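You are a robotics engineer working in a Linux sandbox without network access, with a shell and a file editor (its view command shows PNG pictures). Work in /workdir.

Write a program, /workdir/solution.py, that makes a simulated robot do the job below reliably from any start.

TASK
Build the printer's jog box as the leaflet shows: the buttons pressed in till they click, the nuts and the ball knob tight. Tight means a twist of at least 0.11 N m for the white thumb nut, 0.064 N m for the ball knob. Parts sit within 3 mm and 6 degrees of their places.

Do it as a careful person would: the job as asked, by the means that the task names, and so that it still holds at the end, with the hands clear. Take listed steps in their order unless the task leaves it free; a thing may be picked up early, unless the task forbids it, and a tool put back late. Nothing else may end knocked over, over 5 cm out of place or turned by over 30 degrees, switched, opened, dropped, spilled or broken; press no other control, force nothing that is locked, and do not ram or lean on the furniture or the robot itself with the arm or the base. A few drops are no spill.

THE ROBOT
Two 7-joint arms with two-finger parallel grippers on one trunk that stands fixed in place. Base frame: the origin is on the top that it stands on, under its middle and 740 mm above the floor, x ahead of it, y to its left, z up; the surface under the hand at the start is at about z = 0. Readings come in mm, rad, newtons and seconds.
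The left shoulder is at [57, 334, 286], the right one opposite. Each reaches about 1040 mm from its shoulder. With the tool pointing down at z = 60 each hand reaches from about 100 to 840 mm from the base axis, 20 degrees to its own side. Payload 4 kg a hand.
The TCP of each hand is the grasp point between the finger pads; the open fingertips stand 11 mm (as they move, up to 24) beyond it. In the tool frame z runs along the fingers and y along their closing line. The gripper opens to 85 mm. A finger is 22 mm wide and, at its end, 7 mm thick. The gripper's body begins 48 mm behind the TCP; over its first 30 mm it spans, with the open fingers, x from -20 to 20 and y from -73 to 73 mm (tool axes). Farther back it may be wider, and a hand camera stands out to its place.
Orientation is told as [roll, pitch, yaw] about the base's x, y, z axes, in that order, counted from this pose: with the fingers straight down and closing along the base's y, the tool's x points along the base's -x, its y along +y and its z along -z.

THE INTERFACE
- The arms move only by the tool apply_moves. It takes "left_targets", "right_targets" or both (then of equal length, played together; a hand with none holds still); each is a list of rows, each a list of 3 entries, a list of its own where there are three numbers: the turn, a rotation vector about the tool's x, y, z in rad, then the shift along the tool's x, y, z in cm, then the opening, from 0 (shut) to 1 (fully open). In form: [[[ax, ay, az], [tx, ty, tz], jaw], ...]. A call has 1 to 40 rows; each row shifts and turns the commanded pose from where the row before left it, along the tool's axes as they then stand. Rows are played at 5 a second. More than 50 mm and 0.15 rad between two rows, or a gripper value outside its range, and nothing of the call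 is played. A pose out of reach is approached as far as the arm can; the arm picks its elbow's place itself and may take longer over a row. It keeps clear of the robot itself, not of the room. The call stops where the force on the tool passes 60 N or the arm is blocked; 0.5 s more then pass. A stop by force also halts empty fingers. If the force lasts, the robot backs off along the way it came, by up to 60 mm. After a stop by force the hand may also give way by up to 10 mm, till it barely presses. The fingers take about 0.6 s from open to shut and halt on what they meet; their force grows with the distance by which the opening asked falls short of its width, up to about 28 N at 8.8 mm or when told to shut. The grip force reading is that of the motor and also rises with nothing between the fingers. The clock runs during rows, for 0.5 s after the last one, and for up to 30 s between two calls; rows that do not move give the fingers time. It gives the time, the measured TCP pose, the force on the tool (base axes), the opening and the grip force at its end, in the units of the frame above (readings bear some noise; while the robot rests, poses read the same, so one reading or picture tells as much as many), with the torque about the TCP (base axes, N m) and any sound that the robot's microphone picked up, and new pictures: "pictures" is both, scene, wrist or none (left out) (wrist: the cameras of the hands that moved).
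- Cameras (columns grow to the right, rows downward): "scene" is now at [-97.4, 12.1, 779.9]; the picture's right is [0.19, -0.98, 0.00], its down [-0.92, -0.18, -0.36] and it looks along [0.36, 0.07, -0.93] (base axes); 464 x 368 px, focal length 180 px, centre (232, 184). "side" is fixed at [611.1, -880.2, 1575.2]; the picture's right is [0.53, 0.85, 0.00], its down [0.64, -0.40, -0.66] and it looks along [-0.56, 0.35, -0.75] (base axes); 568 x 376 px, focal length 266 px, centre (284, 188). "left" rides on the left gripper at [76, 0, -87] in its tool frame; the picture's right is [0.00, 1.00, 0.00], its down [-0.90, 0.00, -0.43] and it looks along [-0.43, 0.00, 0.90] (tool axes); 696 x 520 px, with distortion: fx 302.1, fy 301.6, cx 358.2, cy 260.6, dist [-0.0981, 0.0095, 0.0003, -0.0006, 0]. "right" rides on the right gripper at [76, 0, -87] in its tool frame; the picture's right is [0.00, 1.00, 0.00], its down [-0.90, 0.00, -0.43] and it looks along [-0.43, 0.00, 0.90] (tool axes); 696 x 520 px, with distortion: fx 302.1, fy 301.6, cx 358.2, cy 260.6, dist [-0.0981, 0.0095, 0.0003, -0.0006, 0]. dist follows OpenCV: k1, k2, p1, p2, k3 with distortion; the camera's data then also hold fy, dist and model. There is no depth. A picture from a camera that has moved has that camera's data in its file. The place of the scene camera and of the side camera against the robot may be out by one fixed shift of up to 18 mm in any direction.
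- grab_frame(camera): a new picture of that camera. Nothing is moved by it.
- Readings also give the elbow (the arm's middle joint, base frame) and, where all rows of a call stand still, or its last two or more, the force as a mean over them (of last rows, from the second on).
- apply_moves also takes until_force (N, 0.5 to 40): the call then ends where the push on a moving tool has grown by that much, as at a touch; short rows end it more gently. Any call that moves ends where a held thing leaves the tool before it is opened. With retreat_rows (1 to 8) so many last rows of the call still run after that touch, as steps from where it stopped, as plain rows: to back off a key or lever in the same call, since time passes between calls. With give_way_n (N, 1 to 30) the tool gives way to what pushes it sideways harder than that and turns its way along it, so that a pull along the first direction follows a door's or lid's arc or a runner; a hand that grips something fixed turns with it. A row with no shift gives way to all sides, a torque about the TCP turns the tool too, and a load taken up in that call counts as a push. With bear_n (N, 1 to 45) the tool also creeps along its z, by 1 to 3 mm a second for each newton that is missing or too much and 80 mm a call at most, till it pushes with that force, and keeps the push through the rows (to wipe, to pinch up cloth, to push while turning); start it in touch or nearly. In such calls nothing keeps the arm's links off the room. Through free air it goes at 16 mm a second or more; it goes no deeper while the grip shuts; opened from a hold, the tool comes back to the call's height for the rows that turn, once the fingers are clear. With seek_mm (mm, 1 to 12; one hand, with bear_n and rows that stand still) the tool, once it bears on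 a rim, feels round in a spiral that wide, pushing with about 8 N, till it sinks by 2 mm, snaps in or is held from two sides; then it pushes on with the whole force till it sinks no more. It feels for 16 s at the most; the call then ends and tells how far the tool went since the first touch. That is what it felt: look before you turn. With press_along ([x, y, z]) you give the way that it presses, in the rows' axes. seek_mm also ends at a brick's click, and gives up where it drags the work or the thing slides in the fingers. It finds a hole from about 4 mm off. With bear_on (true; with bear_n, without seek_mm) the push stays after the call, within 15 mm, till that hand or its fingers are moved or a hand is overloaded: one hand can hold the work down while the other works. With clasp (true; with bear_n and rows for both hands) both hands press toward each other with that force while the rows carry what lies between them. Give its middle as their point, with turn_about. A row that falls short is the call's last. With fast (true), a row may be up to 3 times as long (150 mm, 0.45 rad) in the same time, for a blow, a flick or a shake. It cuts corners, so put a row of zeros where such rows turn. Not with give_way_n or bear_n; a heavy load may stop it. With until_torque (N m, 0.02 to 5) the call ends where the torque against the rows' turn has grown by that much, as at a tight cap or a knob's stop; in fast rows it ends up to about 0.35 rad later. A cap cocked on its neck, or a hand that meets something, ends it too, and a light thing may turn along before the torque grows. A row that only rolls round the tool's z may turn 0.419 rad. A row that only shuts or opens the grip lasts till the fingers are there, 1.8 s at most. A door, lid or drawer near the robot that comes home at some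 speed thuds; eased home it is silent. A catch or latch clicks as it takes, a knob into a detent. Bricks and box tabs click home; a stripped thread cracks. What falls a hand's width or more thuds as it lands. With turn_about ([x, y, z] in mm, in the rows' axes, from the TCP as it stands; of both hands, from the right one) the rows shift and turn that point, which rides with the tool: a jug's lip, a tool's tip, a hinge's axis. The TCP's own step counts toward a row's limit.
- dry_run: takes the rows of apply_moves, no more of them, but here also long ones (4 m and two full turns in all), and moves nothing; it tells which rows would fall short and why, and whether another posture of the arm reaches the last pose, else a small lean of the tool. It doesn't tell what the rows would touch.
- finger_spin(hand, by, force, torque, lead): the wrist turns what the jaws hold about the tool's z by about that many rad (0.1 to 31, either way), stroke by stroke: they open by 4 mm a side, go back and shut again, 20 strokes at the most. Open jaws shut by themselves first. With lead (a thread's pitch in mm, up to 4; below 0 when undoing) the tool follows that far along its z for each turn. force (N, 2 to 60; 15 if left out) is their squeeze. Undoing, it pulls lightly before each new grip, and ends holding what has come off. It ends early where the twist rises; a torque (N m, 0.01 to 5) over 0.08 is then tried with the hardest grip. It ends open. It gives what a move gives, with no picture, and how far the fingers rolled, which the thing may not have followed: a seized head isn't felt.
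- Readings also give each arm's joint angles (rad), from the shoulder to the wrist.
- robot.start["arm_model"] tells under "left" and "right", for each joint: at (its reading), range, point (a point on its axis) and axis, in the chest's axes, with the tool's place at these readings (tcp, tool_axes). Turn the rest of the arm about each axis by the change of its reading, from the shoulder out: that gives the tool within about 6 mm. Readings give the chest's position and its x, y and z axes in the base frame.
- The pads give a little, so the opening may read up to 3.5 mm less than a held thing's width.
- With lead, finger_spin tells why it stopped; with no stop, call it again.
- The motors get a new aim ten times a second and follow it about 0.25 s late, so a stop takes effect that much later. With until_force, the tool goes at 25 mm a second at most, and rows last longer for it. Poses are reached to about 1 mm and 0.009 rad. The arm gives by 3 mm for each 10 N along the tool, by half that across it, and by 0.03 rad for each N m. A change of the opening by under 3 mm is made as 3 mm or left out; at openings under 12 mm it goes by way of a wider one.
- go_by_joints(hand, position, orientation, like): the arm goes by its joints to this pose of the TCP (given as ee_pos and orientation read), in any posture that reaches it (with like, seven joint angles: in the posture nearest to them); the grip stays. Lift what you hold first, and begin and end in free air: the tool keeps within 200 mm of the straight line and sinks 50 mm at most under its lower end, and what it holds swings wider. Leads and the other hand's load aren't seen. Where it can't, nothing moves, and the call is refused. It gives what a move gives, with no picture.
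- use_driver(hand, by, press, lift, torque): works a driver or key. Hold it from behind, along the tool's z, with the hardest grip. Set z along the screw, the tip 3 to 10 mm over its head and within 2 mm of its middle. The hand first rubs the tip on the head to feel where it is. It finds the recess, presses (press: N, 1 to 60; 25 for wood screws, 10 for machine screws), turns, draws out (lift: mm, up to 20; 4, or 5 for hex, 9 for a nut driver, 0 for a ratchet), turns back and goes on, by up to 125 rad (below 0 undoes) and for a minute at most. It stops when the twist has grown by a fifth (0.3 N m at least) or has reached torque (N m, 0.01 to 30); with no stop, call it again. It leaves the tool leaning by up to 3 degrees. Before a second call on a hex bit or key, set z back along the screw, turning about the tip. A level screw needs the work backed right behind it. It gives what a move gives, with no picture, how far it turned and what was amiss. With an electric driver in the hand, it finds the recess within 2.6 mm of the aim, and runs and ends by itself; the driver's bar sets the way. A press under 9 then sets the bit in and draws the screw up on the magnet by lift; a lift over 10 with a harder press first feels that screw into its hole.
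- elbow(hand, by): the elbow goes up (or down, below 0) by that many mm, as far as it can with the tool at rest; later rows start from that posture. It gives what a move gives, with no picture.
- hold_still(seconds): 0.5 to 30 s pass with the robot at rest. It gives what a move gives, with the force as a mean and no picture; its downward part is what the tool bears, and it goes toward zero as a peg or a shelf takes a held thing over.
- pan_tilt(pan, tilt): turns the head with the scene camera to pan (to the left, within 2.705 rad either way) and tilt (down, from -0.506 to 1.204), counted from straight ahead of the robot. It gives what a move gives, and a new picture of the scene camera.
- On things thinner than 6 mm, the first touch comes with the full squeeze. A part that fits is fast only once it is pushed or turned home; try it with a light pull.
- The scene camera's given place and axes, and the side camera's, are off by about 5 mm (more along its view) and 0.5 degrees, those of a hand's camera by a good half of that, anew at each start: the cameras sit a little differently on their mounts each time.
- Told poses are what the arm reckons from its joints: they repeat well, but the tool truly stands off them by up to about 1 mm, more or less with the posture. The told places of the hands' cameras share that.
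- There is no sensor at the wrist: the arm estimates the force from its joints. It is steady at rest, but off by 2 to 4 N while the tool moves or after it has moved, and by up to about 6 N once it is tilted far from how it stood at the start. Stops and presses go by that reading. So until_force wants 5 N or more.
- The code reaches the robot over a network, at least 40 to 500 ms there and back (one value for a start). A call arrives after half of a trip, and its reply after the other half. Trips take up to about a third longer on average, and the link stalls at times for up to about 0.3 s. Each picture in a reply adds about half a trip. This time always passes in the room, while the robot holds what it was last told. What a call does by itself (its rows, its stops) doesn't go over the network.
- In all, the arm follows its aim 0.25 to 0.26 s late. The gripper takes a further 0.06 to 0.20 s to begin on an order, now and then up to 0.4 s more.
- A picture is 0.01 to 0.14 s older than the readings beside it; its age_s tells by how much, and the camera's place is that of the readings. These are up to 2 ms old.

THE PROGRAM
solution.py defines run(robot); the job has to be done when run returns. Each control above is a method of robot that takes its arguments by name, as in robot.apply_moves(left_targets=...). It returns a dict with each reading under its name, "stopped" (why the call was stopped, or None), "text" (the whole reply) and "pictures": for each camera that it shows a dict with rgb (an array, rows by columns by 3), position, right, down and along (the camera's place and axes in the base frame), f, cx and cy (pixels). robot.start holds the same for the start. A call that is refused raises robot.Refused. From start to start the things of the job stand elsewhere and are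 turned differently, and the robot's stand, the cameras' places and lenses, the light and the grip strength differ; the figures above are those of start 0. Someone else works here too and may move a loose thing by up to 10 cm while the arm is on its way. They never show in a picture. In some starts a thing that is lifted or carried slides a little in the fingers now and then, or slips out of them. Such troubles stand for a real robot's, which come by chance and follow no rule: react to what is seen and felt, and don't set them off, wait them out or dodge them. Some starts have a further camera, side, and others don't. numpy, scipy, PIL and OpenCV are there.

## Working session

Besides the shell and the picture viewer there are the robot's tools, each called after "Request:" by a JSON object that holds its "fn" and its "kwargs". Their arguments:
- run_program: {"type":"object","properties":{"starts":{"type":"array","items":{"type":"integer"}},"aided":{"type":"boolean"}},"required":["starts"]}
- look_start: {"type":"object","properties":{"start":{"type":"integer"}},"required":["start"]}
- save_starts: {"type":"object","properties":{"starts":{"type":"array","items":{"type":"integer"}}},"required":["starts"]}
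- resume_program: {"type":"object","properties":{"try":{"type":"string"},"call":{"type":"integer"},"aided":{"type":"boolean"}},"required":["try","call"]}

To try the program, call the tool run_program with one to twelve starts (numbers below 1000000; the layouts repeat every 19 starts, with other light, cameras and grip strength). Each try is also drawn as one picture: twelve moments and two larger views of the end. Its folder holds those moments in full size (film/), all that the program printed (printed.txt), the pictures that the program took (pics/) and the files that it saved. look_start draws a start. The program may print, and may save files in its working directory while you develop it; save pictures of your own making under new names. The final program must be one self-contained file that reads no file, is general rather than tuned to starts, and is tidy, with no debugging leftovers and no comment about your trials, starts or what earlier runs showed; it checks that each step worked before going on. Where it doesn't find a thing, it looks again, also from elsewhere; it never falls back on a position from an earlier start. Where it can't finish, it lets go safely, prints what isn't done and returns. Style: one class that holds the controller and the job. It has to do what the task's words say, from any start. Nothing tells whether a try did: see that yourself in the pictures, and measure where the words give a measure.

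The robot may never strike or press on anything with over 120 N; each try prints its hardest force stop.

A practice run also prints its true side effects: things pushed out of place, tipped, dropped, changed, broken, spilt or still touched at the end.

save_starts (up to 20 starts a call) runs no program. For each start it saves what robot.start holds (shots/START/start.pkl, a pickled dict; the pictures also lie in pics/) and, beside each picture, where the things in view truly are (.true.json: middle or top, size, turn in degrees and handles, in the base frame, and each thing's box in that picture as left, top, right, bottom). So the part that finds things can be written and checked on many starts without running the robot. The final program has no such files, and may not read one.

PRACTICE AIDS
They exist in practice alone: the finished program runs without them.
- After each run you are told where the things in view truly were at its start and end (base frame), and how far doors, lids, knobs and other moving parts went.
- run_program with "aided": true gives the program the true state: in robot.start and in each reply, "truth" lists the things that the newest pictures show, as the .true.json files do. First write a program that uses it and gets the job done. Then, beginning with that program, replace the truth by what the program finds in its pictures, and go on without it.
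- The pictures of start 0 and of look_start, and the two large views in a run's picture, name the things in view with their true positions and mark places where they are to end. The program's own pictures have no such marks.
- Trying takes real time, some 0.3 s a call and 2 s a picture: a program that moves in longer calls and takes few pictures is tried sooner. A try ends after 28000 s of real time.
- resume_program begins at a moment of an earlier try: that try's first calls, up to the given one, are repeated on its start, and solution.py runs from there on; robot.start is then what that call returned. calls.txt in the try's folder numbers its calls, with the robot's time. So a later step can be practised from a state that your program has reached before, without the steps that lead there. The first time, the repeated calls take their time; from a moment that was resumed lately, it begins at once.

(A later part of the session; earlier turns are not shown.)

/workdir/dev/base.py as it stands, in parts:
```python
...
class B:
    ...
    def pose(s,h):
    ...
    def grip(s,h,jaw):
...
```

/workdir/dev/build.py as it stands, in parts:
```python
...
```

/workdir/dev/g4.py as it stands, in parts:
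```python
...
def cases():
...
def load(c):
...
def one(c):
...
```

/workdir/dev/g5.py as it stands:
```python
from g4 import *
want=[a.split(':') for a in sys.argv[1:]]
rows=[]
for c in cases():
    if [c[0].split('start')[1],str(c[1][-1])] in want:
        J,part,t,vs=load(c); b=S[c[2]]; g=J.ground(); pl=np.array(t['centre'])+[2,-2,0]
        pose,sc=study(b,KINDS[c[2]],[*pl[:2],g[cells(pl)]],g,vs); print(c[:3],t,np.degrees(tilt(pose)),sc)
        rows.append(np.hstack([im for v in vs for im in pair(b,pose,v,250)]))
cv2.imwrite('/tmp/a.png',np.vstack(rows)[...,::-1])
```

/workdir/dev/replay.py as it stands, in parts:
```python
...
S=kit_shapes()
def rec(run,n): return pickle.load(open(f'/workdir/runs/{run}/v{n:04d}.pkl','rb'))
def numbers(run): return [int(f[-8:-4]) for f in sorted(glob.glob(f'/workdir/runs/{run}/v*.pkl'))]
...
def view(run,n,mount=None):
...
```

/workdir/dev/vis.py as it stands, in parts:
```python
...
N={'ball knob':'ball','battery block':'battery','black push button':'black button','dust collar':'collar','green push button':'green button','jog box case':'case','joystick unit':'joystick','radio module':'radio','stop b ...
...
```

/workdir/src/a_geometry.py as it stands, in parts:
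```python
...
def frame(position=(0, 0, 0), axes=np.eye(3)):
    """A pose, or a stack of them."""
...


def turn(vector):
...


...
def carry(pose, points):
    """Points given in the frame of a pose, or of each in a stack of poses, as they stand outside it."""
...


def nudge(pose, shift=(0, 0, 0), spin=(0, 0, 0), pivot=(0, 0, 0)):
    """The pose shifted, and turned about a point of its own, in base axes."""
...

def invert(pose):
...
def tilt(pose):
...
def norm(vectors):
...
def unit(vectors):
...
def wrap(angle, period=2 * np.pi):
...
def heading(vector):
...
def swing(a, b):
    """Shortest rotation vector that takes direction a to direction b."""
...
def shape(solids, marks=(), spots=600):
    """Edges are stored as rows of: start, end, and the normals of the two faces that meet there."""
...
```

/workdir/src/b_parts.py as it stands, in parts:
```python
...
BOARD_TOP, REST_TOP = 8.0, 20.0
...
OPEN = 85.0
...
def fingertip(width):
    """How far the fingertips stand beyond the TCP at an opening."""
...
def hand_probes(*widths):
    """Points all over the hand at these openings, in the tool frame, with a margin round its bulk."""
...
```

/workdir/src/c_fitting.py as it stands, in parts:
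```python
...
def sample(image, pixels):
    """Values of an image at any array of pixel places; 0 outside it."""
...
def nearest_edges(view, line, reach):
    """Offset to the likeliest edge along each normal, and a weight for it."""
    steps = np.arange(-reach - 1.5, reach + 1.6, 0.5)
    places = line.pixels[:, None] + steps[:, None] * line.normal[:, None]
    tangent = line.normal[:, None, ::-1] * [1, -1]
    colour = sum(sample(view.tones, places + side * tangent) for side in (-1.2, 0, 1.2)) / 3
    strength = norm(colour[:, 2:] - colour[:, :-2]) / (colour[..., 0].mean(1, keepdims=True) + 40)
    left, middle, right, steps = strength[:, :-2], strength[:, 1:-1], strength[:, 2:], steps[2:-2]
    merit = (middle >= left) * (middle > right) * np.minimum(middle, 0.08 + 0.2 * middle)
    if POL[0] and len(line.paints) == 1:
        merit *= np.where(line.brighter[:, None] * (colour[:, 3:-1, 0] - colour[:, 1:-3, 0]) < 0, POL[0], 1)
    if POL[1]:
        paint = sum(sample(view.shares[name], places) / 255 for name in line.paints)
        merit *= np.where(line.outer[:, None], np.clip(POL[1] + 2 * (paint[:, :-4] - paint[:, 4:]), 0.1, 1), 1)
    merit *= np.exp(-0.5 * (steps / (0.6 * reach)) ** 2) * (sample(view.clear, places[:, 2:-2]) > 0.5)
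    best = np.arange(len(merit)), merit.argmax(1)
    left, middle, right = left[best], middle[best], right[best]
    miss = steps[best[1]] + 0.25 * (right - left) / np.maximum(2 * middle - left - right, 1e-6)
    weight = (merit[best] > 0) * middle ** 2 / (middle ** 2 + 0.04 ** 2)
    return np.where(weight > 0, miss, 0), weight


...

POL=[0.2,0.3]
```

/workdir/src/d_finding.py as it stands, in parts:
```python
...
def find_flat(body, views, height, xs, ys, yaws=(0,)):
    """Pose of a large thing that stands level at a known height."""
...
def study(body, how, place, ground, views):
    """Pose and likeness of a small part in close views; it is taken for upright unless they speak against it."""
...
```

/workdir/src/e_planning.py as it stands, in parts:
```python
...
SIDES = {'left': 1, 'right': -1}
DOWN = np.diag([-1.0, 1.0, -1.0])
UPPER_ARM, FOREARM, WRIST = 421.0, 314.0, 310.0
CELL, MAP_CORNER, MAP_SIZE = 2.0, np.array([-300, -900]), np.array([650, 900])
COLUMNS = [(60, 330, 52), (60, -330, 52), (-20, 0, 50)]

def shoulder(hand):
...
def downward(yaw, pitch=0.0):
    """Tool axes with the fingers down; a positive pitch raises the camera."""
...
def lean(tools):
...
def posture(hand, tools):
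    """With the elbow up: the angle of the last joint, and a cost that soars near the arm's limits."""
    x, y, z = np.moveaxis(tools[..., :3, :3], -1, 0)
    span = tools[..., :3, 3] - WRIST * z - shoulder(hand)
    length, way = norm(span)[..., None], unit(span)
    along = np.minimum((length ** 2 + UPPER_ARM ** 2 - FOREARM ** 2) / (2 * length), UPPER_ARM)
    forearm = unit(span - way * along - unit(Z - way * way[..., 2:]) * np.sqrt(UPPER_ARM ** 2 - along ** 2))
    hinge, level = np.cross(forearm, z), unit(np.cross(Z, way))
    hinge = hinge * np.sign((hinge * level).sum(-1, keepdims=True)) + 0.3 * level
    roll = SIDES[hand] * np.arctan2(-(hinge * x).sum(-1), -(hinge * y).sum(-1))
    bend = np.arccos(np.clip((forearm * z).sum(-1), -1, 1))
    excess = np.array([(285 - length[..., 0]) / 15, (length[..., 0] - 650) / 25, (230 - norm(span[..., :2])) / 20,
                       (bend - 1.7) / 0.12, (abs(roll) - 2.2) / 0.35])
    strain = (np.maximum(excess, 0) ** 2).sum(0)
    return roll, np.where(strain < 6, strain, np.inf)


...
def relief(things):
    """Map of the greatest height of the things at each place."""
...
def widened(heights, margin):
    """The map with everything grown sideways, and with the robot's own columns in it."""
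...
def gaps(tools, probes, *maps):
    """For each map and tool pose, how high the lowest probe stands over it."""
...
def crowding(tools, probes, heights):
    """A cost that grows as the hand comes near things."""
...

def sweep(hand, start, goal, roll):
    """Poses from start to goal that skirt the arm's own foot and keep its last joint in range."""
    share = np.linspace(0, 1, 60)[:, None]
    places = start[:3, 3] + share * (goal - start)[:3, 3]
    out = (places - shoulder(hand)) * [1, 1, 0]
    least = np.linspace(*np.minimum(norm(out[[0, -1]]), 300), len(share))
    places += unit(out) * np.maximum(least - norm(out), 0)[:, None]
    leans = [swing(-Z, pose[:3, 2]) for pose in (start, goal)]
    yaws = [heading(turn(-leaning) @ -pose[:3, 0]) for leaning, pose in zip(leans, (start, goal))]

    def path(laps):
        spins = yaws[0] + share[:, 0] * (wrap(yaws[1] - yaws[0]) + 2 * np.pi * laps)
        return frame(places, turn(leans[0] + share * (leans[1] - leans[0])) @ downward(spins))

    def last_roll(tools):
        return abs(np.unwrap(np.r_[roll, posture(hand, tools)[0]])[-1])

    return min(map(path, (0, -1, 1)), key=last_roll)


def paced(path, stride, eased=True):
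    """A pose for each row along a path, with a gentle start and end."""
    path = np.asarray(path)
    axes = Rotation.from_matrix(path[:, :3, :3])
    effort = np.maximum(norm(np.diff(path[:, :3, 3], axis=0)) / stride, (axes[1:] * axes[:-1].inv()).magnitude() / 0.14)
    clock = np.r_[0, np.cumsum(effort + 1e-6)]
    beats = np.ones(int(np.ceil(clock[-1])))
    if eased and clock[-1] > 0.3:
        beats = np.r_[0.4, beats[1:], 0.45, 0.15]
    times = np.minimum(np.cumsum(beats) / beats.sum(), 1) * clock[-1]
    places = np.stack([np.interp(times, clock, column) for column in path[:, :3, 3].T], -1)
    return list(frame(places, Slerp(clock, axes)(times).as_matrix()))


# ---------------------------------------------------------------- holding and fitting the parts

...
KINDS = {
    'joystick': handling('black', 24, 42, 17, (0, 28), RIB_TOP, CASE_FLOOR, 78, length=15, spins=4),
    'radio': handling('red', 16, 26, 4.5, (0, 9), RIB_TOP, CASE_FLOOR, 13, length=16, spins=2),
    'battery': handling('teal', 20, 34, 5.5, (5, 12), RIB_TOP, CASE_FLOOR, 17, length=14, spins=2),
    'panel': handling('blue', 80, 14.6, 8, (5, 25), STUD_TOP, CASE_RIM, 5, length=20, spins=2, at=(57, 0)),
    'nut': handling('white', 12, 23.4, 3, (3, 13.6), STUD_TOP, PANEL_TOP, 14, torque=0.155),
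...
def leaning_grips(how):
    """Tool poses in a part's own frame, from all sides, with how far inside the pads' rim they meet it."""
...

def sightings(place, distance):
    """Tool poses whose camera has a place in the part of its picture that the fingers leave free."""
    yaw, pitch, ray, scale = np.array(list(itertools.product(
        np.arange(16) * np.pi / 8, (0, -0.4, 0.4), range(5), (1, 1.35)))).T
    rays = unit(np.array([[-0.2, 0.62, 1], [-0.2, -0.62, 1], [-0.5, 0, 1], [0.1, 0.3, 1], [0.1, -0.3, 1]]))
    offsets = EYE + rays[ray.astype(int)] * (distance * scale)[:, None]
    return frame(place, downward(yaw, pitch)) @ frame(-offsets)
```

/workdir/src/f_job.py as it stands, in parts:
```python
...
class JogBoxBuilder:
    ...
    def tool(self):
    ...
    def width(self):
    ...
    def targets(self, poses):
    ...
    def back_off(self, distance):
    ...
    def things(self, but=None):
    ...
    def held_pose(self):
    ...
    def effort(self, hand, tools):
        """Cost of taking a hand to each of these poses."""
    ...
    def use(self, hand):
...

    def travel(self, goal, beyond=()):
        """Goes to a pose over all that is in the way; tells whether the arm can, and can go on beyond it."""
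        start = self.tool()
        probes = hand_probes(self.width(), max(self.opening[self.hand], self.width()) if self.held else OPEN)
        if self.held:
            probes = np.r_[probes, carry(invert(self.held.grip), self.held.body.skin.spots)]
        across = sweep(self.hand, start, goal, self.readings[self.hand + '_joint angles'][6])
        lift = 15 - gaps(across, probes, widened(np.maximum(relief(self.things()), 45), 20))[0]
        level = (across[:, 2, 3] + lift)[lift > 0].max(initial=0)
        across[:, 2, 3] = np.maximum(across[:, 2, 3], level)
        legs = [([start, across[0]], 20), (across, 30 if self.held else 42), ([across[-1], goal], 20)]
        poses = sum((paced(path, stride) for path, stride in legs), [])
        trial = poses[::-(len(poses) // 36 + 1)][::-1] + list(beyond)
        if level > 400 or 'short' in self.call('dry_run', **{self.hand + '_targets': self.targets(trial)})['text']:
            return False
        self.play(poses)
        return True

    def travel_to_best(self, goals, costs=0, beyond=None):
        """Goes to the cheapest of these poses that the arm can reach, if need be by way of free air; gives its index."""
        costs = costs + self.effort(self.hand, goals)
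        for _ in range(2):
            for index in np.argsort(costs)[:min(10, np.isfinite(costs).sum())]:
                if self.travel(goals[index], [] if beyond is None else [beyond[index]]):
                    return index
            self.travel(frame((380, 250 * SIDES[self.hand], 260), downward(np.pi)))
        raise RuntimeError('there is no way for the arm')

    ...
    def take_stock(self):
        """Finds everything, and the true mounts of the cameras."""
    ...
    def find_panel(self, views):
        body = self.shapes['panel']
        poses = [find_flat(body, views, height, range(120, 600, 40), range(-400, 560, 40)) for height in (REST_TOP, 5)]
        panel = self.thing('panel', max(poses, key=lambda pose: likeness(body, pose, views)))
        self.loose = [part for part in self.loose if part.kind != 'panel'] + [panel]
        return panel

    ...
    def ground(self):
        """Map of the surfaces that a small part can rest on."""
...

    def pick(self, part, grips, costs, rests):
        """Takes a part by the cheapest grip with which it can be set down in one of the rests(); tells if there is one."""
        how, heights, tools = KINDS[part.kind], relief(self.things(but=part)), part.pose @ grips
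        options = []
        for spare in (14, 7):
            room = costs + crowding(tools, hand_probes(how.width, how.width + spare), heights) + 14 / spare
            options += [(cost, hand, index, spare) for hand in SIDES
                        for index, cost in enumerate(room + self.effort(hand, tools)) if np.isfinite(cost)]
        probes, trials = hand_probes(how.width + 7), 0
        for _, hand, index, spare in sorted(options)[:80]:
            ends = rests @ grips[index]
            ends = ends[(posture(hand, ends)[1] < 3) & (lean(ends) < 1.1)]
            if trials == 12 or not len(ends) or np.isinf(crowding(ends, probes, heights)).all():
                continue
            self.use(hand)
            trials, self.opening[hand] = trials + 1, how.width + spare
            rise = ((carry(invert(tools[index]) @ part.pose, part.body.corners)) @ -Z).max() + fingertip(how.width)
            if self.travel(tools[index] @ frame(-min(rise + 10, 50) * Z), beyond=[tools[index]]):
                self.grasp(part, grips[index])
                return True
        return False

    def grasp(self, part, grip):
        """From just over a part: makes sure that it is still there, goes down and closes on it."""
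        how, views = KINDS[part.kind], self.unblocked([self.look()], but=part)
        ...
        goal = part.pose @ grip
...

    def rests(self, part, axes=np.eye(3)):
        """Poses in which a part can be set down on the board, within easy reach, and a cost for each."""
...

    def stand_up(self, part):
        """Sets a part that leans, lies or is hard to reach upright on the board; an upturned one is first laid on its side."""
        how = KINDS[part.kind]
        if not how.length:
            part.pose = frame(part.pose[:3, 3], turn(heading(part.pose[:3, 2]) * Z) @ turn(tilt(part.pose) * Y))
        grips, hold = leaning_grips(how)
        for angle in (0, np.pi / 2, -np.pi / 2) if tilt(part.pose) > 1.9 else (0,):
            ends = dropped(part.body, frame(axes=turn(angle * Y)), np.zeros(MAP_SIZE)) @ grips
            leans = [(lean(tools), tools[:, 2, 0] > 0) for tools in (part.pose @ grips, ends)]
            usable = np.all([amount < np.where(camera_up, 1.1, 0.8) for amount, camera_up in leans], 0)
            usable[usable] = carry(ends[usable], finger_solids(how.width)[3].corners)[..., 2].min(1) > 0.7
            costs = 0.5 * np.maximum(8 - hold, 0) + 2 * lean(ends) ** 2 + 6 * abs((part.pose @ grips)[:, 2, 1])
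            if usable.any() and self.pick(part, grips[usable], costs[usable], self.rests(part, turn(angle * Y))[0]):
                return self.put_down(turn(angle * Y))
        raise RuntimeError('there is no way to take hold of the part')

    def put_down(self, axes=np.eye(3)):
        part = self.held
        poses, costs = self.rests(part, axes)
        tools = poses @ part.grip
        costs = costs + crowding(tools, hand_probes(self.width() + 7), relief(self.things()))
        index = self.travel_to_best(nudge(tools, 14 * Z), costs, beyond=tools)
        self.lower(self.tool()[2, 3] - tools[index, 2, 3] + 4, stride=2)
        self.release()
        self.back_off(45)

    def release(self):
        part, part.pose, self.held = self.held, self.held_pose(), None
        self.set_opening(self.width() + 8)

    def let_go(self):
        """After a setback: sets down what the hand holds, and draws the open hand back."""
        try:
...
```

```bash
cd /workdir; python - <<'E'
p='src/e_planning.py'; s=open(p).read()
s=s.replace('''    """With the elbow up: the angle of the last joint, and a cost that soars near the arm's limits."""''','''    """With the elbow up and a little out: the angle of the last joint, and a cost that soars near the arm's limits."""''')
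s=s.replace("roll = SIDES[hand] * np.arctan2(-(hinge * x).sum(-1), -(hinge * y).sum(-1))","roll = wrap(SIDES[hand] * np.arctan2(-(hinge * x).sum(-1), -(hinge * y).sum(-1)) - 0.4)")
i=s.index('def sweep('); j=s.index('def paced(')
s=s[:i]+'''def sweep(hand, start, goal, roll):
    """Poses from start to goal that keep the wrist off the shoulder and the last joint in range."""
    share = np.linspace(0, 1, 60)[:, None]
    leans = [swing(-Z, pose[:3, 2]) for pose in (start, goal)]
    yaws = [heading(turn(-leaning) @ -pose[:3, 0]) for leaning, pose in zip(leans, (start, goal))]
    leanings = turn(leans[0] + share * (leans[1] - leans[0]))
    places = start[:3, 3] + share * (goal - start)[:3, 3]
    out = (places + WRIST * leanings[..., 2] - shoulder(hand)) * [1, 1, 0]
    least = np.linspace(*np.minimum(norm(out[[0, -1]]), 300), len(share))
    places += unit(out) * np.maximum(least - norm(out), 0)[:, None]

    def path(laps):
        spins = yaws[0] + share[:, 0] * (wrap(yaws[1] - yaws[0]) + 2 * np.pi * laps)
        return frame(places, leanings @ downward(spins))

    def last_roll(tools):
        return abs(np.unwrap(np.r_[roll, posture(hand, tools)[0]])[-1])

    return min(map(path, (0, -1, 1)), key=last_roll)


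def candidates(tools, costs, most, groups=0):
    """Indices of tool poses, cheapest first; those of a group that are much like an earlier one are put off."""
    groups = np.broadcast_to(groups, len(tools))
    for _ in range(most):
        if not np.isfinite(costs).any():
            return
        index = costs.argmin()
        yield index
        apart = norm((tools - tools[index])[:, :3].reshape(-1, 4) @ np.diag([1, 1, 1, 1 / 300])).reshape(-1, 3).max(1)
        costs = costs + 3 * np.maximum(1 - apart / 0.5, 0) * (groups == groups[index])
        costs[index] = np.inf


'''+s[j:]
s=s.replace("norm((tools - tools[index])[:, :3].reshape(-1, 4) @ np.diag([1, 1, 1, 1 / 300])).reshape(-1, 3).max(1)","norm((tools - tools[index]) * [1, 1, 1, 1 / 300]).max(1)")
s=s.replace('''def sightings(''','''def turning_grips(how, pose, axes):
    """Grips by which a part can be taken as it lies and set down with these axes, and a cost for each."""
    grips, hold = leaning_grips(how)
    starts, ends = pose @ grips, frame(axes=axes) @ grips
    usable = np.all([lean(tools) < np.where(tools[:, 2, 0] > 0, 1.1, 0.8) for tools in (starts, ends)], 0)
    costs = 0.5 * np.maximum(8 - hold, 0) + 2 * lean(ends) ** 2 + 6 * abs(starts[:, 2, 1])
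    usable &= costs < costs[usable].min(initial=0 if not usable.any() else np.inf) + 5
    return grips[usable], costs[usable]


def sightings(''')
s=s.replace("    usable &= costs < costs[usable].min(initial=0 if not usable.any() else np.inf) + 5\n","    usable &= abs(starts[:, 2, 1]) < 0.5\n")
open(p,'w').write(s)

p='src/f_job.py'; s=open(p).read()
s=s.replace("for index in np.argsort(costs)[:min(10, np.isfinite(costs).sum())]:","for index in candidates(goals, costs, 10):")
i=s.index('    def pick('); j=s.index('    def grasp(')
s=s[:i]+'''    def pick(self, part, grips, costs, rests):
        """Takes a part by the cheapest grip with which it can be set down in one of the rests; tells if there is one."""
        how, heights, tools = KINDS[part.kind], relief(self.things(but=part)), part.pose @ grips
        ways = list(itertools.product(SIDES, (14, 7)))
        room = {spare: crowding(tools, hand_probes(how.width, how.width + spare), heights) + 14 / spare for _, spare in ways}
        costs = np.concatenate([costs + room[spare] + self.effort(hand, tools) for hand, spare in ways])
        probes, refusals = hand_probes(how.width + 7), 0
        for choice in candidates(np.tile(tools, (4, 1, 1)), costs, 150, np.repeat([0, 1], 2 * len(tools))):
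            (hand, spare), index = ways[choice // len(tools)], choice % len(tools)
            ends = rests @ grips[index]
            ends = ends[posture(hand, ends)[1] < 3]
            if refusals == 10 or not len(ends) or np.isinf(crowding(ends, probes, heights)).all():
                continue
            self.use(hand)
            self.opening[hand] = how.width + spare
            rise = (carry(invert(grips[index]), part.body.corners) @ -Z).max() + fingertip(how.width)
            if self.travel(tools[index] @ frame(-min(rise + 10, 50) * Z), beyond=[tools[index]]):
                self.grasp(part, grips[index])
                return True
            refusals += 1
        return False

'''+s[j:]
i=s.index('    def stand_up('); j=s.index('    def release(')
s=s[:i]+'''    def stand_up(self, part):
        """Sets a part that leans, lies or is hard to reach upright on the board, or at least nearer to that.

        An upturned part is laid on its side. One that cannot be turned where it lies is taken to where it can.
        """
        how = KINDS[part.kind]
        if not how.length:
            part.pose = frame(part.pose[:3, 3], turn(heading(part.pose[:3, 2]) * Z) @ turn(tilt(part.pose) * Y))
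        lying = [turn(how.lying * way) for way in (Y, -Y, X, -X)[:2 + 2 * bool(how.length)]] if tilt(part.pose) > 0.7 else []
        for axes in [np.eye(3)] + lying:
            grips, costs = turning_grips(how, part.pose, axes)
            if len(grips) and self.pick(part, grips, costs, self.rests(part, axes)[0]):
                return self.put_down(axes)
        raise RuntimeError('there is no way to take hold of the part')

    def put_down(self, axes=np.eye(3)):
        """Sets the held part down on the board with these axes; if that is not upright, where it can be turned so."""
        part, heights = self.held, relief(self.things())
        poses, costs = self.rests(part, axes)
        tools, probes = poses @ part.grip, hand_probes(self.width() + 7)
        costs = costs + crowding(nudge(tools, 2 * Z), probes, heights)
        if axes[2, 2] < 0.9:
            onward = [poses @ frame(part.body.middle, downward(spin) @ turn(pitch * Y)) @ frame(-18 * Z)
                      for spin, pitch in ((0, 0.75 * np.sign(axes[2, 0])), (np.pi, -0.75 * np.sign(axes[2, 0])))]
            costs = costs + np.min([crowding(nudge(tools, 8 * Z), probes, heights) + posture(hand, tools)[1]
                                    for tools in onward for hand in SIDES] + [np.full(len(poses), 20)], 0)
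        index = self.travel_to_best(nudge(tools, 14 * Z), costs, beyond=tools)
        self.lower(self.tool()[2, 3] - tools[index, 2, 3] + 4, stride=2)
        self.release()
        self.back_off(45)

'''+s[j:]
s=s.replace('''        poses = [find_flat(body, views, height, range(120, 600, 40), range(-400, 560, 40)) for height in (REST_TOP, 5)]''','''        heights = (REST_TOP, 5) if any(part.kind == 'panel' for part in self.loose) else (REST_TOP,)
        poses = [find_flat(body, views, height, range(120, 600, 40), range(-400, 560, 40)) for height in heights]''')
open(p,'w').write(s)
E
cat > dev/g6.py <<'E'
"""offline stand_up planning with a fake arm"""
from g4 import *
class Fake(JogBoxBuilder):
    def call(s,control,**k):
        return {'text':'every row is in reach'}
    def play(s,poses,**o):
        T=poses[-1]; s.readings=dict(s.readings); s.readings[s.hand+'_ee_pos']=T[:3,3]; s.readings[s.hand+'_orientation']=Rotation.from_matrix(T[:3,:3]@DOWN).as_euler('xyz')
        s.readings[s.hand+'_grip_width']=KINDS[s.held.kind].width if s.held else s.opening[s.hand]; s.readings[s.hand+'_joint angles']=[0]*6+[posture(s.hand,T)[0]]
    def grasp(s,part,grip):
        T=part.pose@grip; s.held=part; part.grip=grip; s.play([T]); print('  grasp',s.hand,'lean %.0f'%np.degrees(lean(T)),'cam up' if T[2,0]>0 else 'cam down','toward',np.round(np.degrees(heading(-T[:3,2]))),np.round(posture(s.hand,T),1),'open',s.opening[s.hand],'grip',np.round(grip[:3,3]+grip[:3,2]*fingertip(KINDS[part.kind].width),1))
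    def lower(s,d,**k): s.play([nudge(s.tool(),-(d-4)*Z)]); T=s.tool(); print('  put',np.round(s.held_pose()[:3,3]),'tilt %.0f'%np.degrees(tilt(s.held_pose())),'lean %.0f'%np.degrees(lean(T)),np.round(posture(s.hand,T),1))
def two(a):
    c=[c for c in cases() if [c[0].split('start')[1],str(c[1][-1])]==a.split(':')][0]
    J,part,t,vs=load(c); b=S[c[2]]; g=J.ground(); pl=np.array(t['centre'])+[2,-2,0]; how=KINDS[c[2]]; J.__class__=Fake
    part.pose,sc=study(b,how,pl,g,vs); part.kind=c[2]; part.body=b; part.views=vs
    print(a,c[2],t['centre'],t['tilt'],'top toward',np.round(np.degrees(heading(part.pose[:3,2]))))
    for _ in range(3):
        t0=time.time()
        try: J.stand_up(part)
        except RuntimeError as e: print('  ',e); break
        finally: print('  %.1fs'%(time.time()-t0))
        if tilt(part.pose)<0.1: break
for a in sys.argv[1:]: two(a)
E
python dev/g6.py 12:111 3:266 12:147 6:287 > /tmp/o1 2>&1 & python dev/g6.py 7:121 7:140 7:182 7:281 7:290; wait; cat /tmp/o1
```

```text
7:121 green button [158.0, -338.0, 13.0] 84 top toward -101.0
  grasp right lean 56 cam up toward -92.0 [2.4 0.4] open 42 grip [-2.1  0.6 12.7]
  put [ 265. -235.    8.] tilt 0 lean 30 [-0.1  0. ]
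  3.2s
7:140 collar [443.0, -252.0, 11.0] 22 top toward 0.0
  grasp right lean 6 cam down toward 64.0 [-1.  0.] open 46 grip [ 6.1 -1.6  4.2]
  put [ 397. -280.    8.] tilt 0 lean 20 [-2.4  0.3]
  6.3s
7:182 black button [57.0, -242.0, 14.0] 0 top toward -39.0
  grasp right lean 40 cam down toward 141.0 [-0.4  0.4] open 42 grip [ 3.9  0.  16.3]
   there is no way for the arm
  12.1s
7:281 nut [445.0, 163.0, 12.0] 90 top toward 8.0
  grasp left lean 21 cam up toward -172.0 [-0.5  0. ] open 30.4 grip [ 7.3 -0.  17.4]
  put [395. -76.  20.] tilt 90 lean 20 [-0.1  0. ]
  5.1s
  grasp right lean 40 cam down toward -60.0 [-1.  0.] open 37.4 grip [ 3.9 -0.  12.9]
  put [398. -82.   8.] tilt 0 lean 50 [2.2 0. ]
  2.7s
7:290 battery [40.0, 244.0, 9.0] 0 top toward 113.0
   there is no way to take hold of the part
  5.1s
12:111 green button [166.0, -192.0, 13.0] 84 top toward 176.0
  grasp left lean 4 cam up toward 176.0 [-1.8  0. ] open 42 grip [ 7.9  0.  19.5]
  put [ 242. -247.   20.] tilt 84 lean 4 [-1.2  0. ]
  9.0s
  grasp left lean 44 cam up toward 150.0 [-2.5  1. ] open 42 grip [3.1 0.  7.9]
  put [ 274. -262.    8.] tilt 0 lean 40 [-1.5  0. ]
  4.2s
3:266 nut [499.0, 46.0, 12.0] 90 top toward -0.0
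  grasp right lean 2 cam down toward 180.0 [2. 0.] open 37.4 grip [ 8.   0.  14.3]
  put [ 445. -126.   20.] tilt 90 lean 0 [1.2 0. ]
  4.7s
  grasp right lean 30 cam down toward -60.0 [-1.2  0. ] open 37.4 grip [ 4.7 -0.  12.5]
  put [ 382. -264.    8.] tilt 0 lean 60 [2.6 1. ]
  2.9s
12:147 stop button [162.0, -311.0, 14.0] 83 top toward 180.0
  grasp right lean 36 cam down toward -0.0 [-0.4  0. ] open 44.8 grip [ 6.9  0.  37.2]
  put [ 262. -279.   20.] tilt 83 lean 37 [-0.6  0. ]
  4.7s
  grasp right lean 43 cam down toward 120.0 [-0.3  0. ] open 44.8 grip [ 3.9 -0.  28.7]
  put [ 296. -240.    8.] tilt 0 lean 40 [2.4 0.4]
  2.8s
6:287 green button [170.0, -282.0, 13.0] 84 top toward -176.0
  grasp left lean 6 cam down toward 4.0 [-1.8  0. ] open 42 grip [ 8.   0.  20.9]
  put [ 241. -270.   20.] tilt 84 lean 6 [-1.1  0. ]
  4.6s
  grasp left lean 54 cam up toward 150.0 [-0.2  0. ] open 42 grip [ 3.   0.  15.7]
  put [ 229. -263.    8.] tilt 0 lean 30 [-1.7  0. ]
  2.9s
```

```bash
cd /workdir; ls shots/7 shots/7/pics; python - <<'E'
import cv2,glob,numpy as np
fs=[f for s in (7,0,3,18) for f in glob.glob(f'/workdir/shots/{s}/pics/*side.png')]
print(fs)
ims=[cv2.resize(cv2.imread(f),None,fx=2.4,fy=2.4,interpolation=cv2.INTER_CUBIC) for f in fs[:1]]
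im=cv2.imread('/workdir/runs/008_start7/film.png'); print(im.shape)
cv2.imwrite('/tmp/a.png',np.vstack(ims))
E
ls runs/008_start7/film
```

```text
shots/7:
pics
start.pkl

shots/7/pics:
000_left.json
000_left.png
000_left.true.json
000_right.json
000_right.png
000_right.true.json
000_scene.json
000_scene.png
000_scene.true.json
000_side.json
000_side.png
000_side.true.json
['/workdir/shots/7/pics/000_side.png', '/workdir/shots/0/pics/000_side.png', '/workdir/shots/3/pics/000_side.png', '/workdir/shots/18/pics/000_side.png']
(1000, 1280, 3)
00_0s.png
01_25s.png
02_56s.png
03_77s.png
04_112s.png
05_148s.png
06_175s.png
07_226s.png
08_284s.png
09_357s.png
10_448s.png
11_537s.png
```

```bash
cd /workdir; rm -f /tmp/a.png; python - <<'E'
import cv2,glob,numpy as np
a=cv2.imread('/workdir/runs/008_start7/film/11_537s.png'); print(a.shape)
b=cv2.imread('/workdir/shots/7/pics/000_side.png')[100:376,130:500]
b=cv2.resize(b,(a.shape[1],int(b.shape[0]*a.shape[1]/b.shape[1])),interpolation=cv2.INTER_CUBIC)
cv2.imwrite('/tmp/a.png',np.vstack([a,b]))
E
```

```text
(400, 640, 3)
```

View /tmp/a.png

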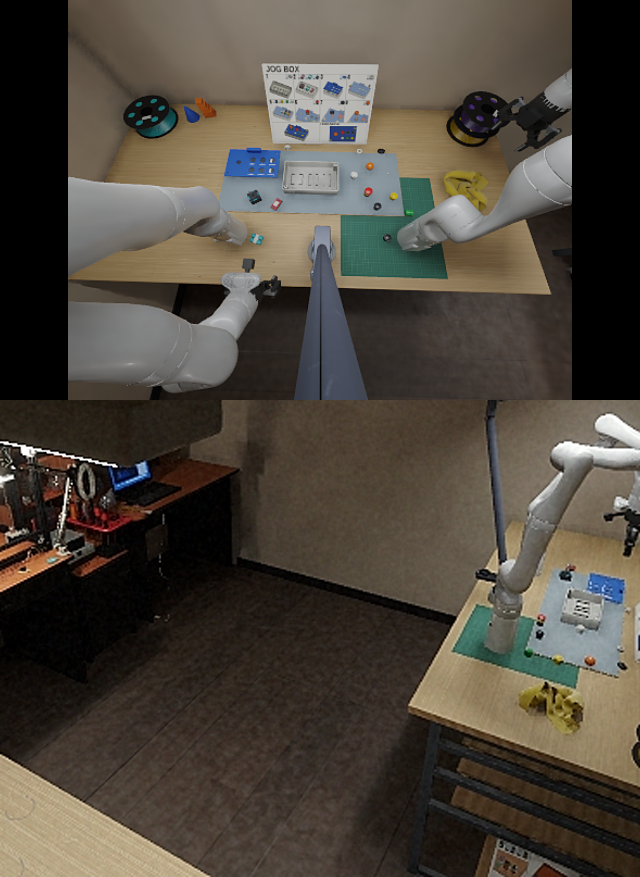

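```bash
cd /workdir; python - <<'E'
p='src/e_planning.py'; s=open(p).read()
s=s.replace("COLUMNS = [(60, 330, 52), (60, -330, 52), (-20, 0, 50)]","COLUMNS = [(60, 330, 52), (60, -330, 52), (0, 0, 40), (-50, 0, 30)]")
s=s.replace("(bend - 1.7) / 0.12, (abs(roll) - 2.2) / 0.35])","-span[..., 0] / 40, (bend - 1.7) / 0.12, (abs(roll) - 2.2) / 0.35])")
open(p,'w').write(s)
E
python - <<'E'
s=open('/workdir/dev/g6.py').read()
s=s.replace("    def grasp(s","""    def travel(s,goal,beyond=()):
        ok=super().travel(goal,beyond)
        if not ok: print('   refused',s.hand,np.round(goal[:3,3]),'lean %.0f'%np.degrees(lean(goal)),'toward',np.round(np.degrees(heading(-goal[:3,2]))),'cam',np.round(np.degrees(heading(goal[:3,0]))))
        return ok
    def grasp(s""")
open('/workdir/dev/g6.py','w').write(s)
E
python dev/g6.py 7:182  > /tmp/o1 2>&1 & python dev/g6.py 7:290; wait; cat /tmp/o1
```

```text
7:290 battery [40.0, 244.0, 9.0] 0 top toward 113.0
   refused right [ 34. 232.  51.] lean 10 toward -106.0 cam -106.0
   refused right [ 35. 235.  55.] lean 20 toward -106.0 cam -106.0
   refused right [ 34. 232.  51.] lean 10 toward -106.0 cam -106.0
   refused right [ 34. 229.  53.] lean 20 toward -106.0 cam -106.0
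   refused right [ 34. 232.  51.] lean 10 toward -106.0 cam -106.0
   refused right [ 34. 229.  53.] lean 20 toward -106.0 cam -106.0
   refused right [ 32. 224.  51.] lean 20 toward -106.0 cam -106.0
   refused right [ 34. 232.  51.] lean 10 toward -106.0 cam -106.0
   refused right [ 35. 235.  55.] lean 20 toward -106.0 cam -106.0
   refused right [ 34. 232.  51.] lean 10 toward -106.0 cam -106.0
   there is no way to take hold of the part
  4.6s
7:182 black button [57.0, -242.0, 14.0] 0 top toward -39.0
   refused right [  62. -214.   57.] lean 40 toward 81.0 cam 81.0
  grasp left lean 30 cam down toward 51.0 [-2.  0.] open 42 grip [-0.  -3.  15.7]
  put [ 265. -235.    8.] tilt 0 lean 30 [-1.9  0. ]
  6.2s
```

```bash
cd /workdir; python - <<'E'
p='src/f_job.py'; s=open(p).read()
i=s.index('    def travel('); j=s.index('    def travel_to_best(')
s=s[:i]+'''    def travel(self, goal, beyond=()):
        """Goes to a pose over all that is in the way; tells whether the arm can, and can go on beyond it."""
        start = self.tool()
        probes = hand_probes(self.width(), max(self.opening[self.hand], self.width()) if self.held else OPEN)
        if self.held:
            probes = np.r_[probes, carry(invert(self.held.grip), self.held.body.skin.spots)]
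        heights = widened(np.maximum(relief(self.things()), 45), 20)
        for stops in ([start, goal], [start, drawn_out(start), drawn_out(goal), goal]):
            across = sweep(self.hand, stops, self.readings[self.hand + '_joint angles'][6])
            lift = 15 - gaps(across, probes, heights)[0]
            level = (across[:, 2, 3] + lift)[lift > 0].max(initial=0)
            across[:, 2, 3] = np.maximum(across[:, 2, 3], level)
            legs = [([start, across[0]], 20), (across, 30 if self.held else 42), ([across[-1], goal], 20)]
            poses = sum((paced(path, stride) for path, stride in legs), [])
            if level < 400 and self.reaches(poses[::-(len(poses) // 36 + 1)][::-1] + list(beyond)):
                self.play(poses)
                return True
        return False

    def reaches(self, poses):
        return 'short' not in self.call('dry_run', **{self.hand + '_targets': self.targets(poses)})['text']

'''+s[j:]
open(p,'w').write(s)
p='src/e_planning.py'; s=open(p).read()
i=s.index('def sweep('); j=s.index('def candidates(')
s=s[:i]+'''def drawn_out(pose):
    """The pose moved from beside the arms' feet toward the open middle of the table."""
    way = ([380, 0, 0] - pose[:3, 3]) * [1, 1, 0]
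    return nudge(pose, unit(way) * np.clip(300 - pose[0, 3], 0, norm(way)))


def sweep(hand, stops, roll):
    """Poses by way of these stops that keep the wrist off the shoulder and the last joint in range."""
    start, goal = stops[:2]
    share = np.linspace(0, 1, 60)[:, None]
    leans = [swing(-Z, pose[:3, 2]) for pose in (start, goal)]
    yaws = [heading(turn(-leaning) @ -pose[:3, 0]) for leaning, pose in zip(leans, (start, goal))]
    leanings = turn(leans[0] + share * (leans[1] - leans[0]))
    places = start[:3, 3] + share * (goal - start)[:3, 3]
    out = (places + WRIST * leanings[..., 2] - shoulder(hand)) * [1, 1, 0]
    least = np.linspace(*np.minimum(norm(out[[0, -1]]), 300), len(share))
    places += unit(out) * np.maximum(least - norm(out), 0)[:, None]

    def path(laps):
        spins = yaws[0] + share[:, 0] * (wrap(yaws[1] - yaws[0]) + 2 * np.pi * laps)
        return frame(places, leanings @ downward(spins))

    def last_roll(tools):
        return np.unwrap(np.r_[roll, posture(hand, tools)[0]])[-1]

    best = min(map(path, (0, -1, 1)), key=lambda tools: abs(last_roll(tools)))
    return np.r_[best, sweep(hand, stops[1:], last_roll(best))] if len(stops) > 2 else best


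'''+s[j:]
open(p,'w').write(s)
E
python dev/g6.py 7:290
```

```text
7:290 battery [40.0, 244.0, 9.0] 0 top toward 113.0
  grasp right lean 10 cam down toward -106.0 [2.3 1.1] open 48 grip [ 5.2 -0.   3.5]
  put [179.  95.   8.] tilt 0 lean 10 [1.7 0. ]
  1.7s
```

```bash
cd /workdir
python dev/build.py until=14
```

```text
1596 lines
```

Request:
{"fn": "run_program", "kwargs": {"starts": [0,2,15,17], "aided": true}}

```text
start 0: the program ran to its end; ended at 36 s after 28 calls; force stops 0; side effects: none; picture: runs/009_start0/film.png
truly, at the start (base frame, mm): joystick unit middle [267.0, 335.0, 47.0], turned 73.0 degrees; battery block middle [206.0, 297.0, 17.0], turned -177.0 degrees; button panel middle [407.0, 350.0, 33.0], turned -90.0 degrees; dust collar middle [462.0, -331.0, 6.0], turned -13.0 degrees; white thumb nut middle [408.0, -74.0, 15.0], turned 68.0 degrees; white thumb nut middle [452.0, -90.0, 15.0], turned 29.0 degrees; ball knob middle [501.0, -203.0, 15.0], turned 121.0 degrees; white push button middle [144.0, -44.0, 14.0], turned -134.0 degrees; green push button middle [296.0, -309.0, 14.0], turned -59.0 degrees; yellow push button middle [293.0, -135.0, 22.0], turned -49.0 degrees; black push button middle [170.0, -134.0, 14.0], turned -116.0 degrees; black push button middle [62.0, -104.0, 14.0], turned -149.0 degrees; stop button middle [254.0, -218.0, 28.0], turned 22.0 degrees; jog box leaflet middle [616.0, 109.0, 133.0], turned -91.0 degrees; jog box case middle [340.0, 100.0, 36.0], turned -90.0 degrees; jog box parts board middle [340.0, 100.0, 10.0], turned -90.0 degrees
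truly, at the end (base frame, mm): joystick unit middle [267.0, 335.0, 47.0], turned 73.0 degrees; battery block middle [206.0, 297.0, 17.0], turned -177.0 degrees; radio module middle [155.0, 425.0, 7.0], turned -7.0 degrees; button panel middle [407.0, 350.0, 33.0], turned -90.0 degrees; dust collar middle [462.0, -331.0, 6.0], turned -13.0 degrees; white thumb nut middle [408.0, -74.0, 15.0], turned 68.0 degrees; white thumb nut middle [452.0, -90.0, 15.0], turned 29.0 degrees; ball knob middle [501.0, -203.0, 15.0], turned 121.0 degrees; white push button middle [144.0, -44.0, 14.0], turned -134.0 degrees; green push button middle [296.0, -309.0, 14.0], turned -59.0 degrees; yellow push button middle [293.0, -135.0, 22.0], turned -49.0 degrees; black push button middle [170.0, -134.0, 14.0], turned -116.0 degrees; black push button middle [62.0, -104.0, 14.0], turned -149.0 degrees; stop button middle [254.0, -218.0, 28.0], turned 22.0 degrees; yellow cloth middle [309.0, -531.0, 21.0], its own corners [[252.0, -595.0, 1.0], [227.0, -528.0, 1.0], [382.0, -540.0, 1.0], [358.0, -645.0, 2.0]], 24% lying open; purple filament reel middle [625.0, -612.0, 99.0], turned -40.0 degrees
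w) for view in views], spread, reaches))
                 ~~~^^^^^^^^^^^^^^^^^^^^^^^^^^^^^^^^^^^^^^^^^^^^^^^^^^^^^^^^^^^^^^^^^^^^^^^^^^^^^^^^^^^
  File "solution.py", line 524, in fit
    found = [nearest_edges(item[2], line, reach) for item, line in zip(items, lines)]
             ~~~~~~~~~~~~~^^^^^^^^^^^^^^^^^^^^^^
  File "solution.py", line 505, in nearest_edges
    merit *= np.where(line.outer[:, None], np.clip(POL[1] + 2 * (paint[:, :-4] - paint[:, 4:]), 0.1, 1), 1)
                                                                 ~~~~~^^^^^^^^
TypeError: 'int' object is not subscriptable

start 2: the program ran to its end; ended at 35 s after 28 calls; force stops 0; side effects: none; picture: runs/009_start2/film.png
truly, at the start (base frame, mm): joystick unit middle [102.0, 180.0, 39.0], turned -114.0 degrees; battery block middle [210.0, 265.0, 17.0], turned -180.0 degrees; radio module middle [209.0, 439.0, 11.0], turned 154.0 degrees; button panel middle [407.0, 300.0, 33.0], turned -90.0 degrees; dust collar middle [469.0, -370.0, 6.0], turned 141.0 degrees; white thumb nut middle [473.0, -82.0, 15.0], turned -85.0 degrees; white thumb nut middle [473.0, 28.0, 15.0], turned 85.0 degrees; ball knob middle [464.0, -203.0, 23.0], turned 162.0 degrees; white push button middle [60.0, -128.0, 14.0], turned -41.0 degrees; green push button middle [238.0, -119.0, 22.0], turned 142.0 degrees; yellow push button middle [211.0, -292.0, 22.0], turned -137.0 degrees; black push button middle [167.0, -85.0, 14.0], turned 116.0 degrees; black push button middle [271.0, -305.0, 22.0], turned -151.0 degrees; stop button middle [211.0, -170.0, 28.0], turned -168.0 degrees; jog box leaflet middle [610.0, -35.0, 133.0], turned -87.0 degrees; jog box case middle [340.0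, 50.0, 36.0], turned -90.0 degrees
truly, at the end (base frame, mm): joystick unit middle [102.0, 180.0, 39.0], turned -114.0 degrees; battery block middle [210.0, 265.0, 17.0], turned -180.0 degrees; radio module middle [209.0, 439.0, 11.0], turned 154.0 degrees; button panel middle [407.0, 300.0, 33.0], turned -90.0 degrees; dust collar middle [469.0, -370.0, 6.0], turned 141.0 degrees; white thumb nut middle [473.0, -82.0, 15.0], turned -85.0 degrees; ball knob middle [464.0, -203.0, 23.0], turned 162.0 degrees; white push button middle [60.0, -128.0, 14.0], turned -41.0 degrees; green push button middle [238.0, -119.0, 22.0], turned 142.0 degrees; yellow push button middle [211.0, -292.0, 22.0], turned -137.0 degrees; black push button middle [167.0, -85.0, 14.0], turned 116.0 degrees; black push button middle [271.0, -305.0, 22.0], turned -151.0 degrees; stop button middle [211.0, -170.0, 28.0], turned -168.0 degrees; yellow cloth middle [309.0, -581.0, 21.0], its own corners [[252.0, -645.0, 1.0], [227.0, -578.0, 1.0], [382.0, -590.0, 1.0], [358.0, -695.0, 2.0]], 24% lying open; trial print middle [680.0, 550.0, 45.0], turned -76.0 degrees; printed cone middle [660.0, 630.0, 35.0], turned -90.0 degrees
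w) for view in views], spread, reaches))
                 ~~~^^^^^^^^^^^^^^^^^^^^^^^^^^^^^^^^^^^^^^^^^^^^^^^^^^^^^^^^^^^^^^^^^^^^^^^^^^^^^^^^^^^
  File "solution.py", line 524, in fit
    found = [nearest_edges(item[2], line, reach) for item, line in zip(items, lines)]
             ~~~~~~~~~~~~~^^^^^^^^^^^^^^^^^^^^^^
  File "solution.py", line 505, in nearest_edges
    merit *= np.where(line.outer[:, None], np.clip(POL[1] + 2 * (paint[:, :-4] - paint[:, 4:]), 0.1, 1), 1)
                                                                 ~~~~~^^^^^^^^
TypeError: 'int' object is not subscriptable

start 15: the program ran to its end; ended at 44 s after 28 calls; force stops 0; side effects: none; picture: runs/009_start15/film.png
truly, at the start (base frame, mm): joystick unit middle [247.0, 254.0, 47.0], turned -88.0 degrees; button panel middle [407.0, 350.0, 33.0], turned -90.0 degrees; dust collar middle [405.0, -168.0, 14.0], turned 36.0 degrees; white thumb nut middle [461.0, 129.0, 15.0], turned 152.0 degrees; white thumb nut middle [503.0, -47.0, 7.0], turned 11.0 degrees; ball knob middle [413.0, -260.0, 23.0], turned 62.0 degrees; green push button middle [238.0, -232.0, 22.0], turned 14.0 degrees; yellow push button middle [369.0, -92.0, 22.0], turned -115.0 degrees; black push button middle [356.0, -317.0, 14.0], turned 111.0 degrees; stop button middle [249.0, -181.0, 28.0], turned -179.0 degrees; jog box leaflet middle [629.0, 127.0, 133.0], turned -88.0 degrees; jog box case middle [340.0, 100.0, 36.0], turned -90.0 degrees; jog box parts board middle [340.0, 100.0, 10.0], turned -90.0 degrees; trial print middle [680.0, 600.0, 45.0], turned -76.0 degrees
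truly, at the end (base frame, mm): joystick unit middle [247.0, 254.0, 47.0], turned -88.0 degrees; battery block middle [187.0, 259.0, 14.0], turned 1.0 degrees; radio module middle [221.0, 433.0, 15.0], turned 71.0 degrees; button panel middle [407.0, 350.0, 33.0], turned -90.0 degrees; dust collar middle [405.0, -168.0, 14.0], turned 36.0 degrees; white thumb nut middle [461.0, 129.0, 15.0], turned 152.0 degrees; white thumb nut middle [503.0, -47.0, 7.0], turned 11.0 degrees; ball knob middle [413.0, -260.0, 23.0], turned 62.0 degrees; white push button middle [136.0, -65.0, 14.0], turned -104.0 degrees; green push button middle [238.0, -232.0, 22.0], turned 14.0 degrees; yellow push button middle [369.0, -92.0, 22.0], turned -115.0 degrees; black push button middle [101.0, -135.0, 14.0], turned -29.0 degrees; black push button middle [356.0, -317.0, 14.0], turned 111.0 degrees; stop button middle [249.0, -181.0, 28.0], turned -179.0 degrees; yellow cloth middle [309.0, -531.0, 21.0], its own corners [[252.0, -595.0, 1.0], [227.0, -528.0, 1.0], [382.0, -540.0, 1.0], [358.0, -645.0, 2.0]], 24% lying open; purple filament reel middle [625.0, -612.0, 99.0], turned -40.0 degrees
w) for view in views], spread, reaches))
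                 ~~~^^^^^^^^^^^^^^^^^^^^^^^^^^^^^^^^^^^^^^^^^^^^^^^^^^^^^^^^^^^^^^^^^^^^^^^^^^^^^^^^^^^
  File "solution.py", line 524, in fit
    found = [nearest_edges(item[2], line, reach) for item, line in zip(items, lines)]
             ~~~~~~~~~~~~~^^^^^^^^^^^^^^^^^^^^^^
  File "solution.py", line 505, in nearest_edges
    merit *= np.where(line.outer[:, None], np.clip(POL[1] + 2 * (paint[:, :-4] - paint[:, 4:]), 0.1, 1), 1)
                                                                 ~~~~~^^^^^^^^
TypeError: 'int' object is not subscriptable

start 17: the program ran to its end; ended at 39 s after 28 calls; force stops 0; side effects: none; picture: runs/009_start17/film.png
truly, at the start (base frame, mm): battery block middle [280.0, 159.0, 17.0], turned -118.0 degrees; radio module middle [177.0, 357.0, 11.0], turned -31.0 degrees; button panel middle [407.0, 250.0, 33.0], turned -90.0 degrees; dust collar middle [518.0, -230.0, 6.0], turned -50.0 degrees; white thumb nut middle [430.0, -204.0, 15.0], turned 105.0 degrees; white thumb nut middle [480.0, -15.0, 15.0], turned 2.0 degrees; ball knob middle [451.0, -340.0, 23.0], turned 66.0 degrees; white push button middle [293.0, -179.0, 22.0], turned -71.0 degrees; black push button middle [268.0, -441.0, 14.0], turned 176.0 degrees; stop button middle [340.0, -315.0, 28.0], turned -43.0 degrees; jog box leaflet middle [621.0, 37.0, 133.0], turned -92.0 degrees; jog box case middle [340.0, 0.0, 36.0], turned -90.0 degrees; jog box parts board middle [340.0, 0.0, 10.0], turned -90.0 degrees
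truly, at the end (base frame, mm): joystick unit middle [108.0, 149.0, 39.0], turned -161.0 degrees; battery block middle [280.0, 159.0, 17.0], turned -118.0 degrees; radio module middle [177.0, 357.0, 11.0], turned -31.0 degrees; button panel middle [407.0, 250.0, 33.0], turned -90.0 degrees; dust collar middle [518.0, -230.0, 6.0], turned -50.0 degrees; white thumb nut middle [430.0, -204.0, 15.0], turned 105.0 degrees; ball knob middle [451.0, -340.0, 23.0], turned 66.0 degrees; white push button middle [293.0, -179.0, 22.0], turned -71.0 degrees; green push button middle [50.0, -219.0, 14.0], turned 113.0 degrees; yellow push button middle [127.0, -156.0, 14.0], turned 156.0 degrees; black push button middle [268.0, -441.0, 14.0], turned 176.0 degrees; black push button middle [199.0, -355.0, 22.0], turned -164.0 degrees; stop button middle [340.0, -315.0, 28.0], turned -43.0 degrees; yellow cloth middle [310.0, -631.0, 21.0], its own corners [[252.0, -695.0, 1.0], [227.0, -628.0, 1.0], [382.0, -640.0, 1.0], [358.0, -745.0, 2.0]], 24% lying open; printed cone middle [660.0, 580.0, 35.0], turned -90.0 degrees; trial print middle [680.0, 500.0, 45.0], turned -76.0 degrees
w) for view in views], spread, reaches))
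                 ~~~^^^^^^^^^^^^^^^^^^^^^^^^^^^^^^^^^^^^^^^^^^^^^^^^^^^^^^^^^^^^^^^^^^^^^^^^^^^^^^^^^^^
  File "solution.py", line 524, in fit
    found = [nearest_edges(item[2], line, reach) for item, line in zip(items, lines)]
             ~~~~~~~~~~~~~^^^^^^^^^^^^^^^^^^^^^^
  File "solution.py", line 505, in nearest_edges
    merit *= np.where(line.outer[:, None], np.clip(POL[1] + 2 * (paint[:, :-4] - paint[:, 4:]), 0.1, 1), 1)
                                                                 ~~~~~^^^^^^^^
TypeError: 'int' object is not subscriptable
```

```bash
cd /workdir; python - <<'E'
p='src/c_fitting.py'; s=open(p).read()
s=s.replace('''    if POL[0] and len(line.paints) == 1:
        merit *= np.where(line.brighter[:, None] * (colour[:, 3:-1, 0] - colour[:, 1:-3, 0]) < 0, POL[0], 1)
    if POL[1]:
        paint = sum(sample(view.shares[name], places) / 255 for name in line.paints)
        merit *= np.where(line.outer[:, None], np.clip(POL[1] + 2 * (paint[:, :-4] - paint[:, 4:]), 0.1, 1), 1)
''','''    if len(line.paints) == 1:
        merit *= np.where(line.brighter[:, None] * (colour[:, 3:-1, 0] - colour[:, 1:-3, 0]) < 0, 0.2, 1)
    if line.paints:
        paint = sum(sample(view.shares[name], places) / 255 for name in line.paints)
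        merit *= np.where(line.outer[:, None], np.clip(0.3 + 2 * (paint[:, :-4] - paint[:, 4:]), 0.1, 1), 1)
''').replace("\nPOL=[0.2,0.3]\n","")
open(p,'w').write(s)
E
cat > dev/g8.py <<'E'
"""offline take_stock on recorded views"""
from replay import *
def stock(run):
    ns=numbers(run)[:16]
    class Fake(JogBoxBuilder):
        def travel(s,goal,beyond=()): return True
        def park(s): pass
        def look(s):
            n=ns.pop(0); v=view(run,n,s.mounts[s.hand]); assert v.hand==s.hand; s.T+=v.truth; return v
    R=Record(start=rec(run,ns[0])['state']['readings']); J=Fake(R); J.T=[]; t0=time.time(); J.take_stock()
    out=[f'{run} {time.time()-t0:.0f}s {len(J.loose)} loose']
    for t in J.things():
        c=carry(t.pose,t.body.middle); T=[x for x in J.T if N.get(x['name'])==t.kind]
        x=min(T,key=lambda x:norm(c[:2]-x['centre'][:2])); d=c-x['centre']
        if norm(d[:2])>4: out.append(f"   {t.kind} {np.round(d,1)} tilt {np.degrees(tilt(t.pose)):.0f}/{x['tilt']}")
    return '\n'.join(out)
from multiprocessing import Pool
for o in Pool(2).map(stock,sys.argv[1:]): print(o)
E
python dev/g8.py 008_start3 008_start6 008_start7 008_start12; python dev/build.py until=14; rm -rf runs/009*
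```

```text
008_start3 18s 14 loose
   leaflet [-5.4 -0.3 -0.5] tilt 0/0
008_start6 20s 14 loose
   leaflet [-4.2  1.3 -0.5] tilt 0/0
008_start7 17s 14 loose
   leaflet [14.5  4.6 -0.5] tilt 0/0
008_start12 19s 14 loose
1594 lines
```

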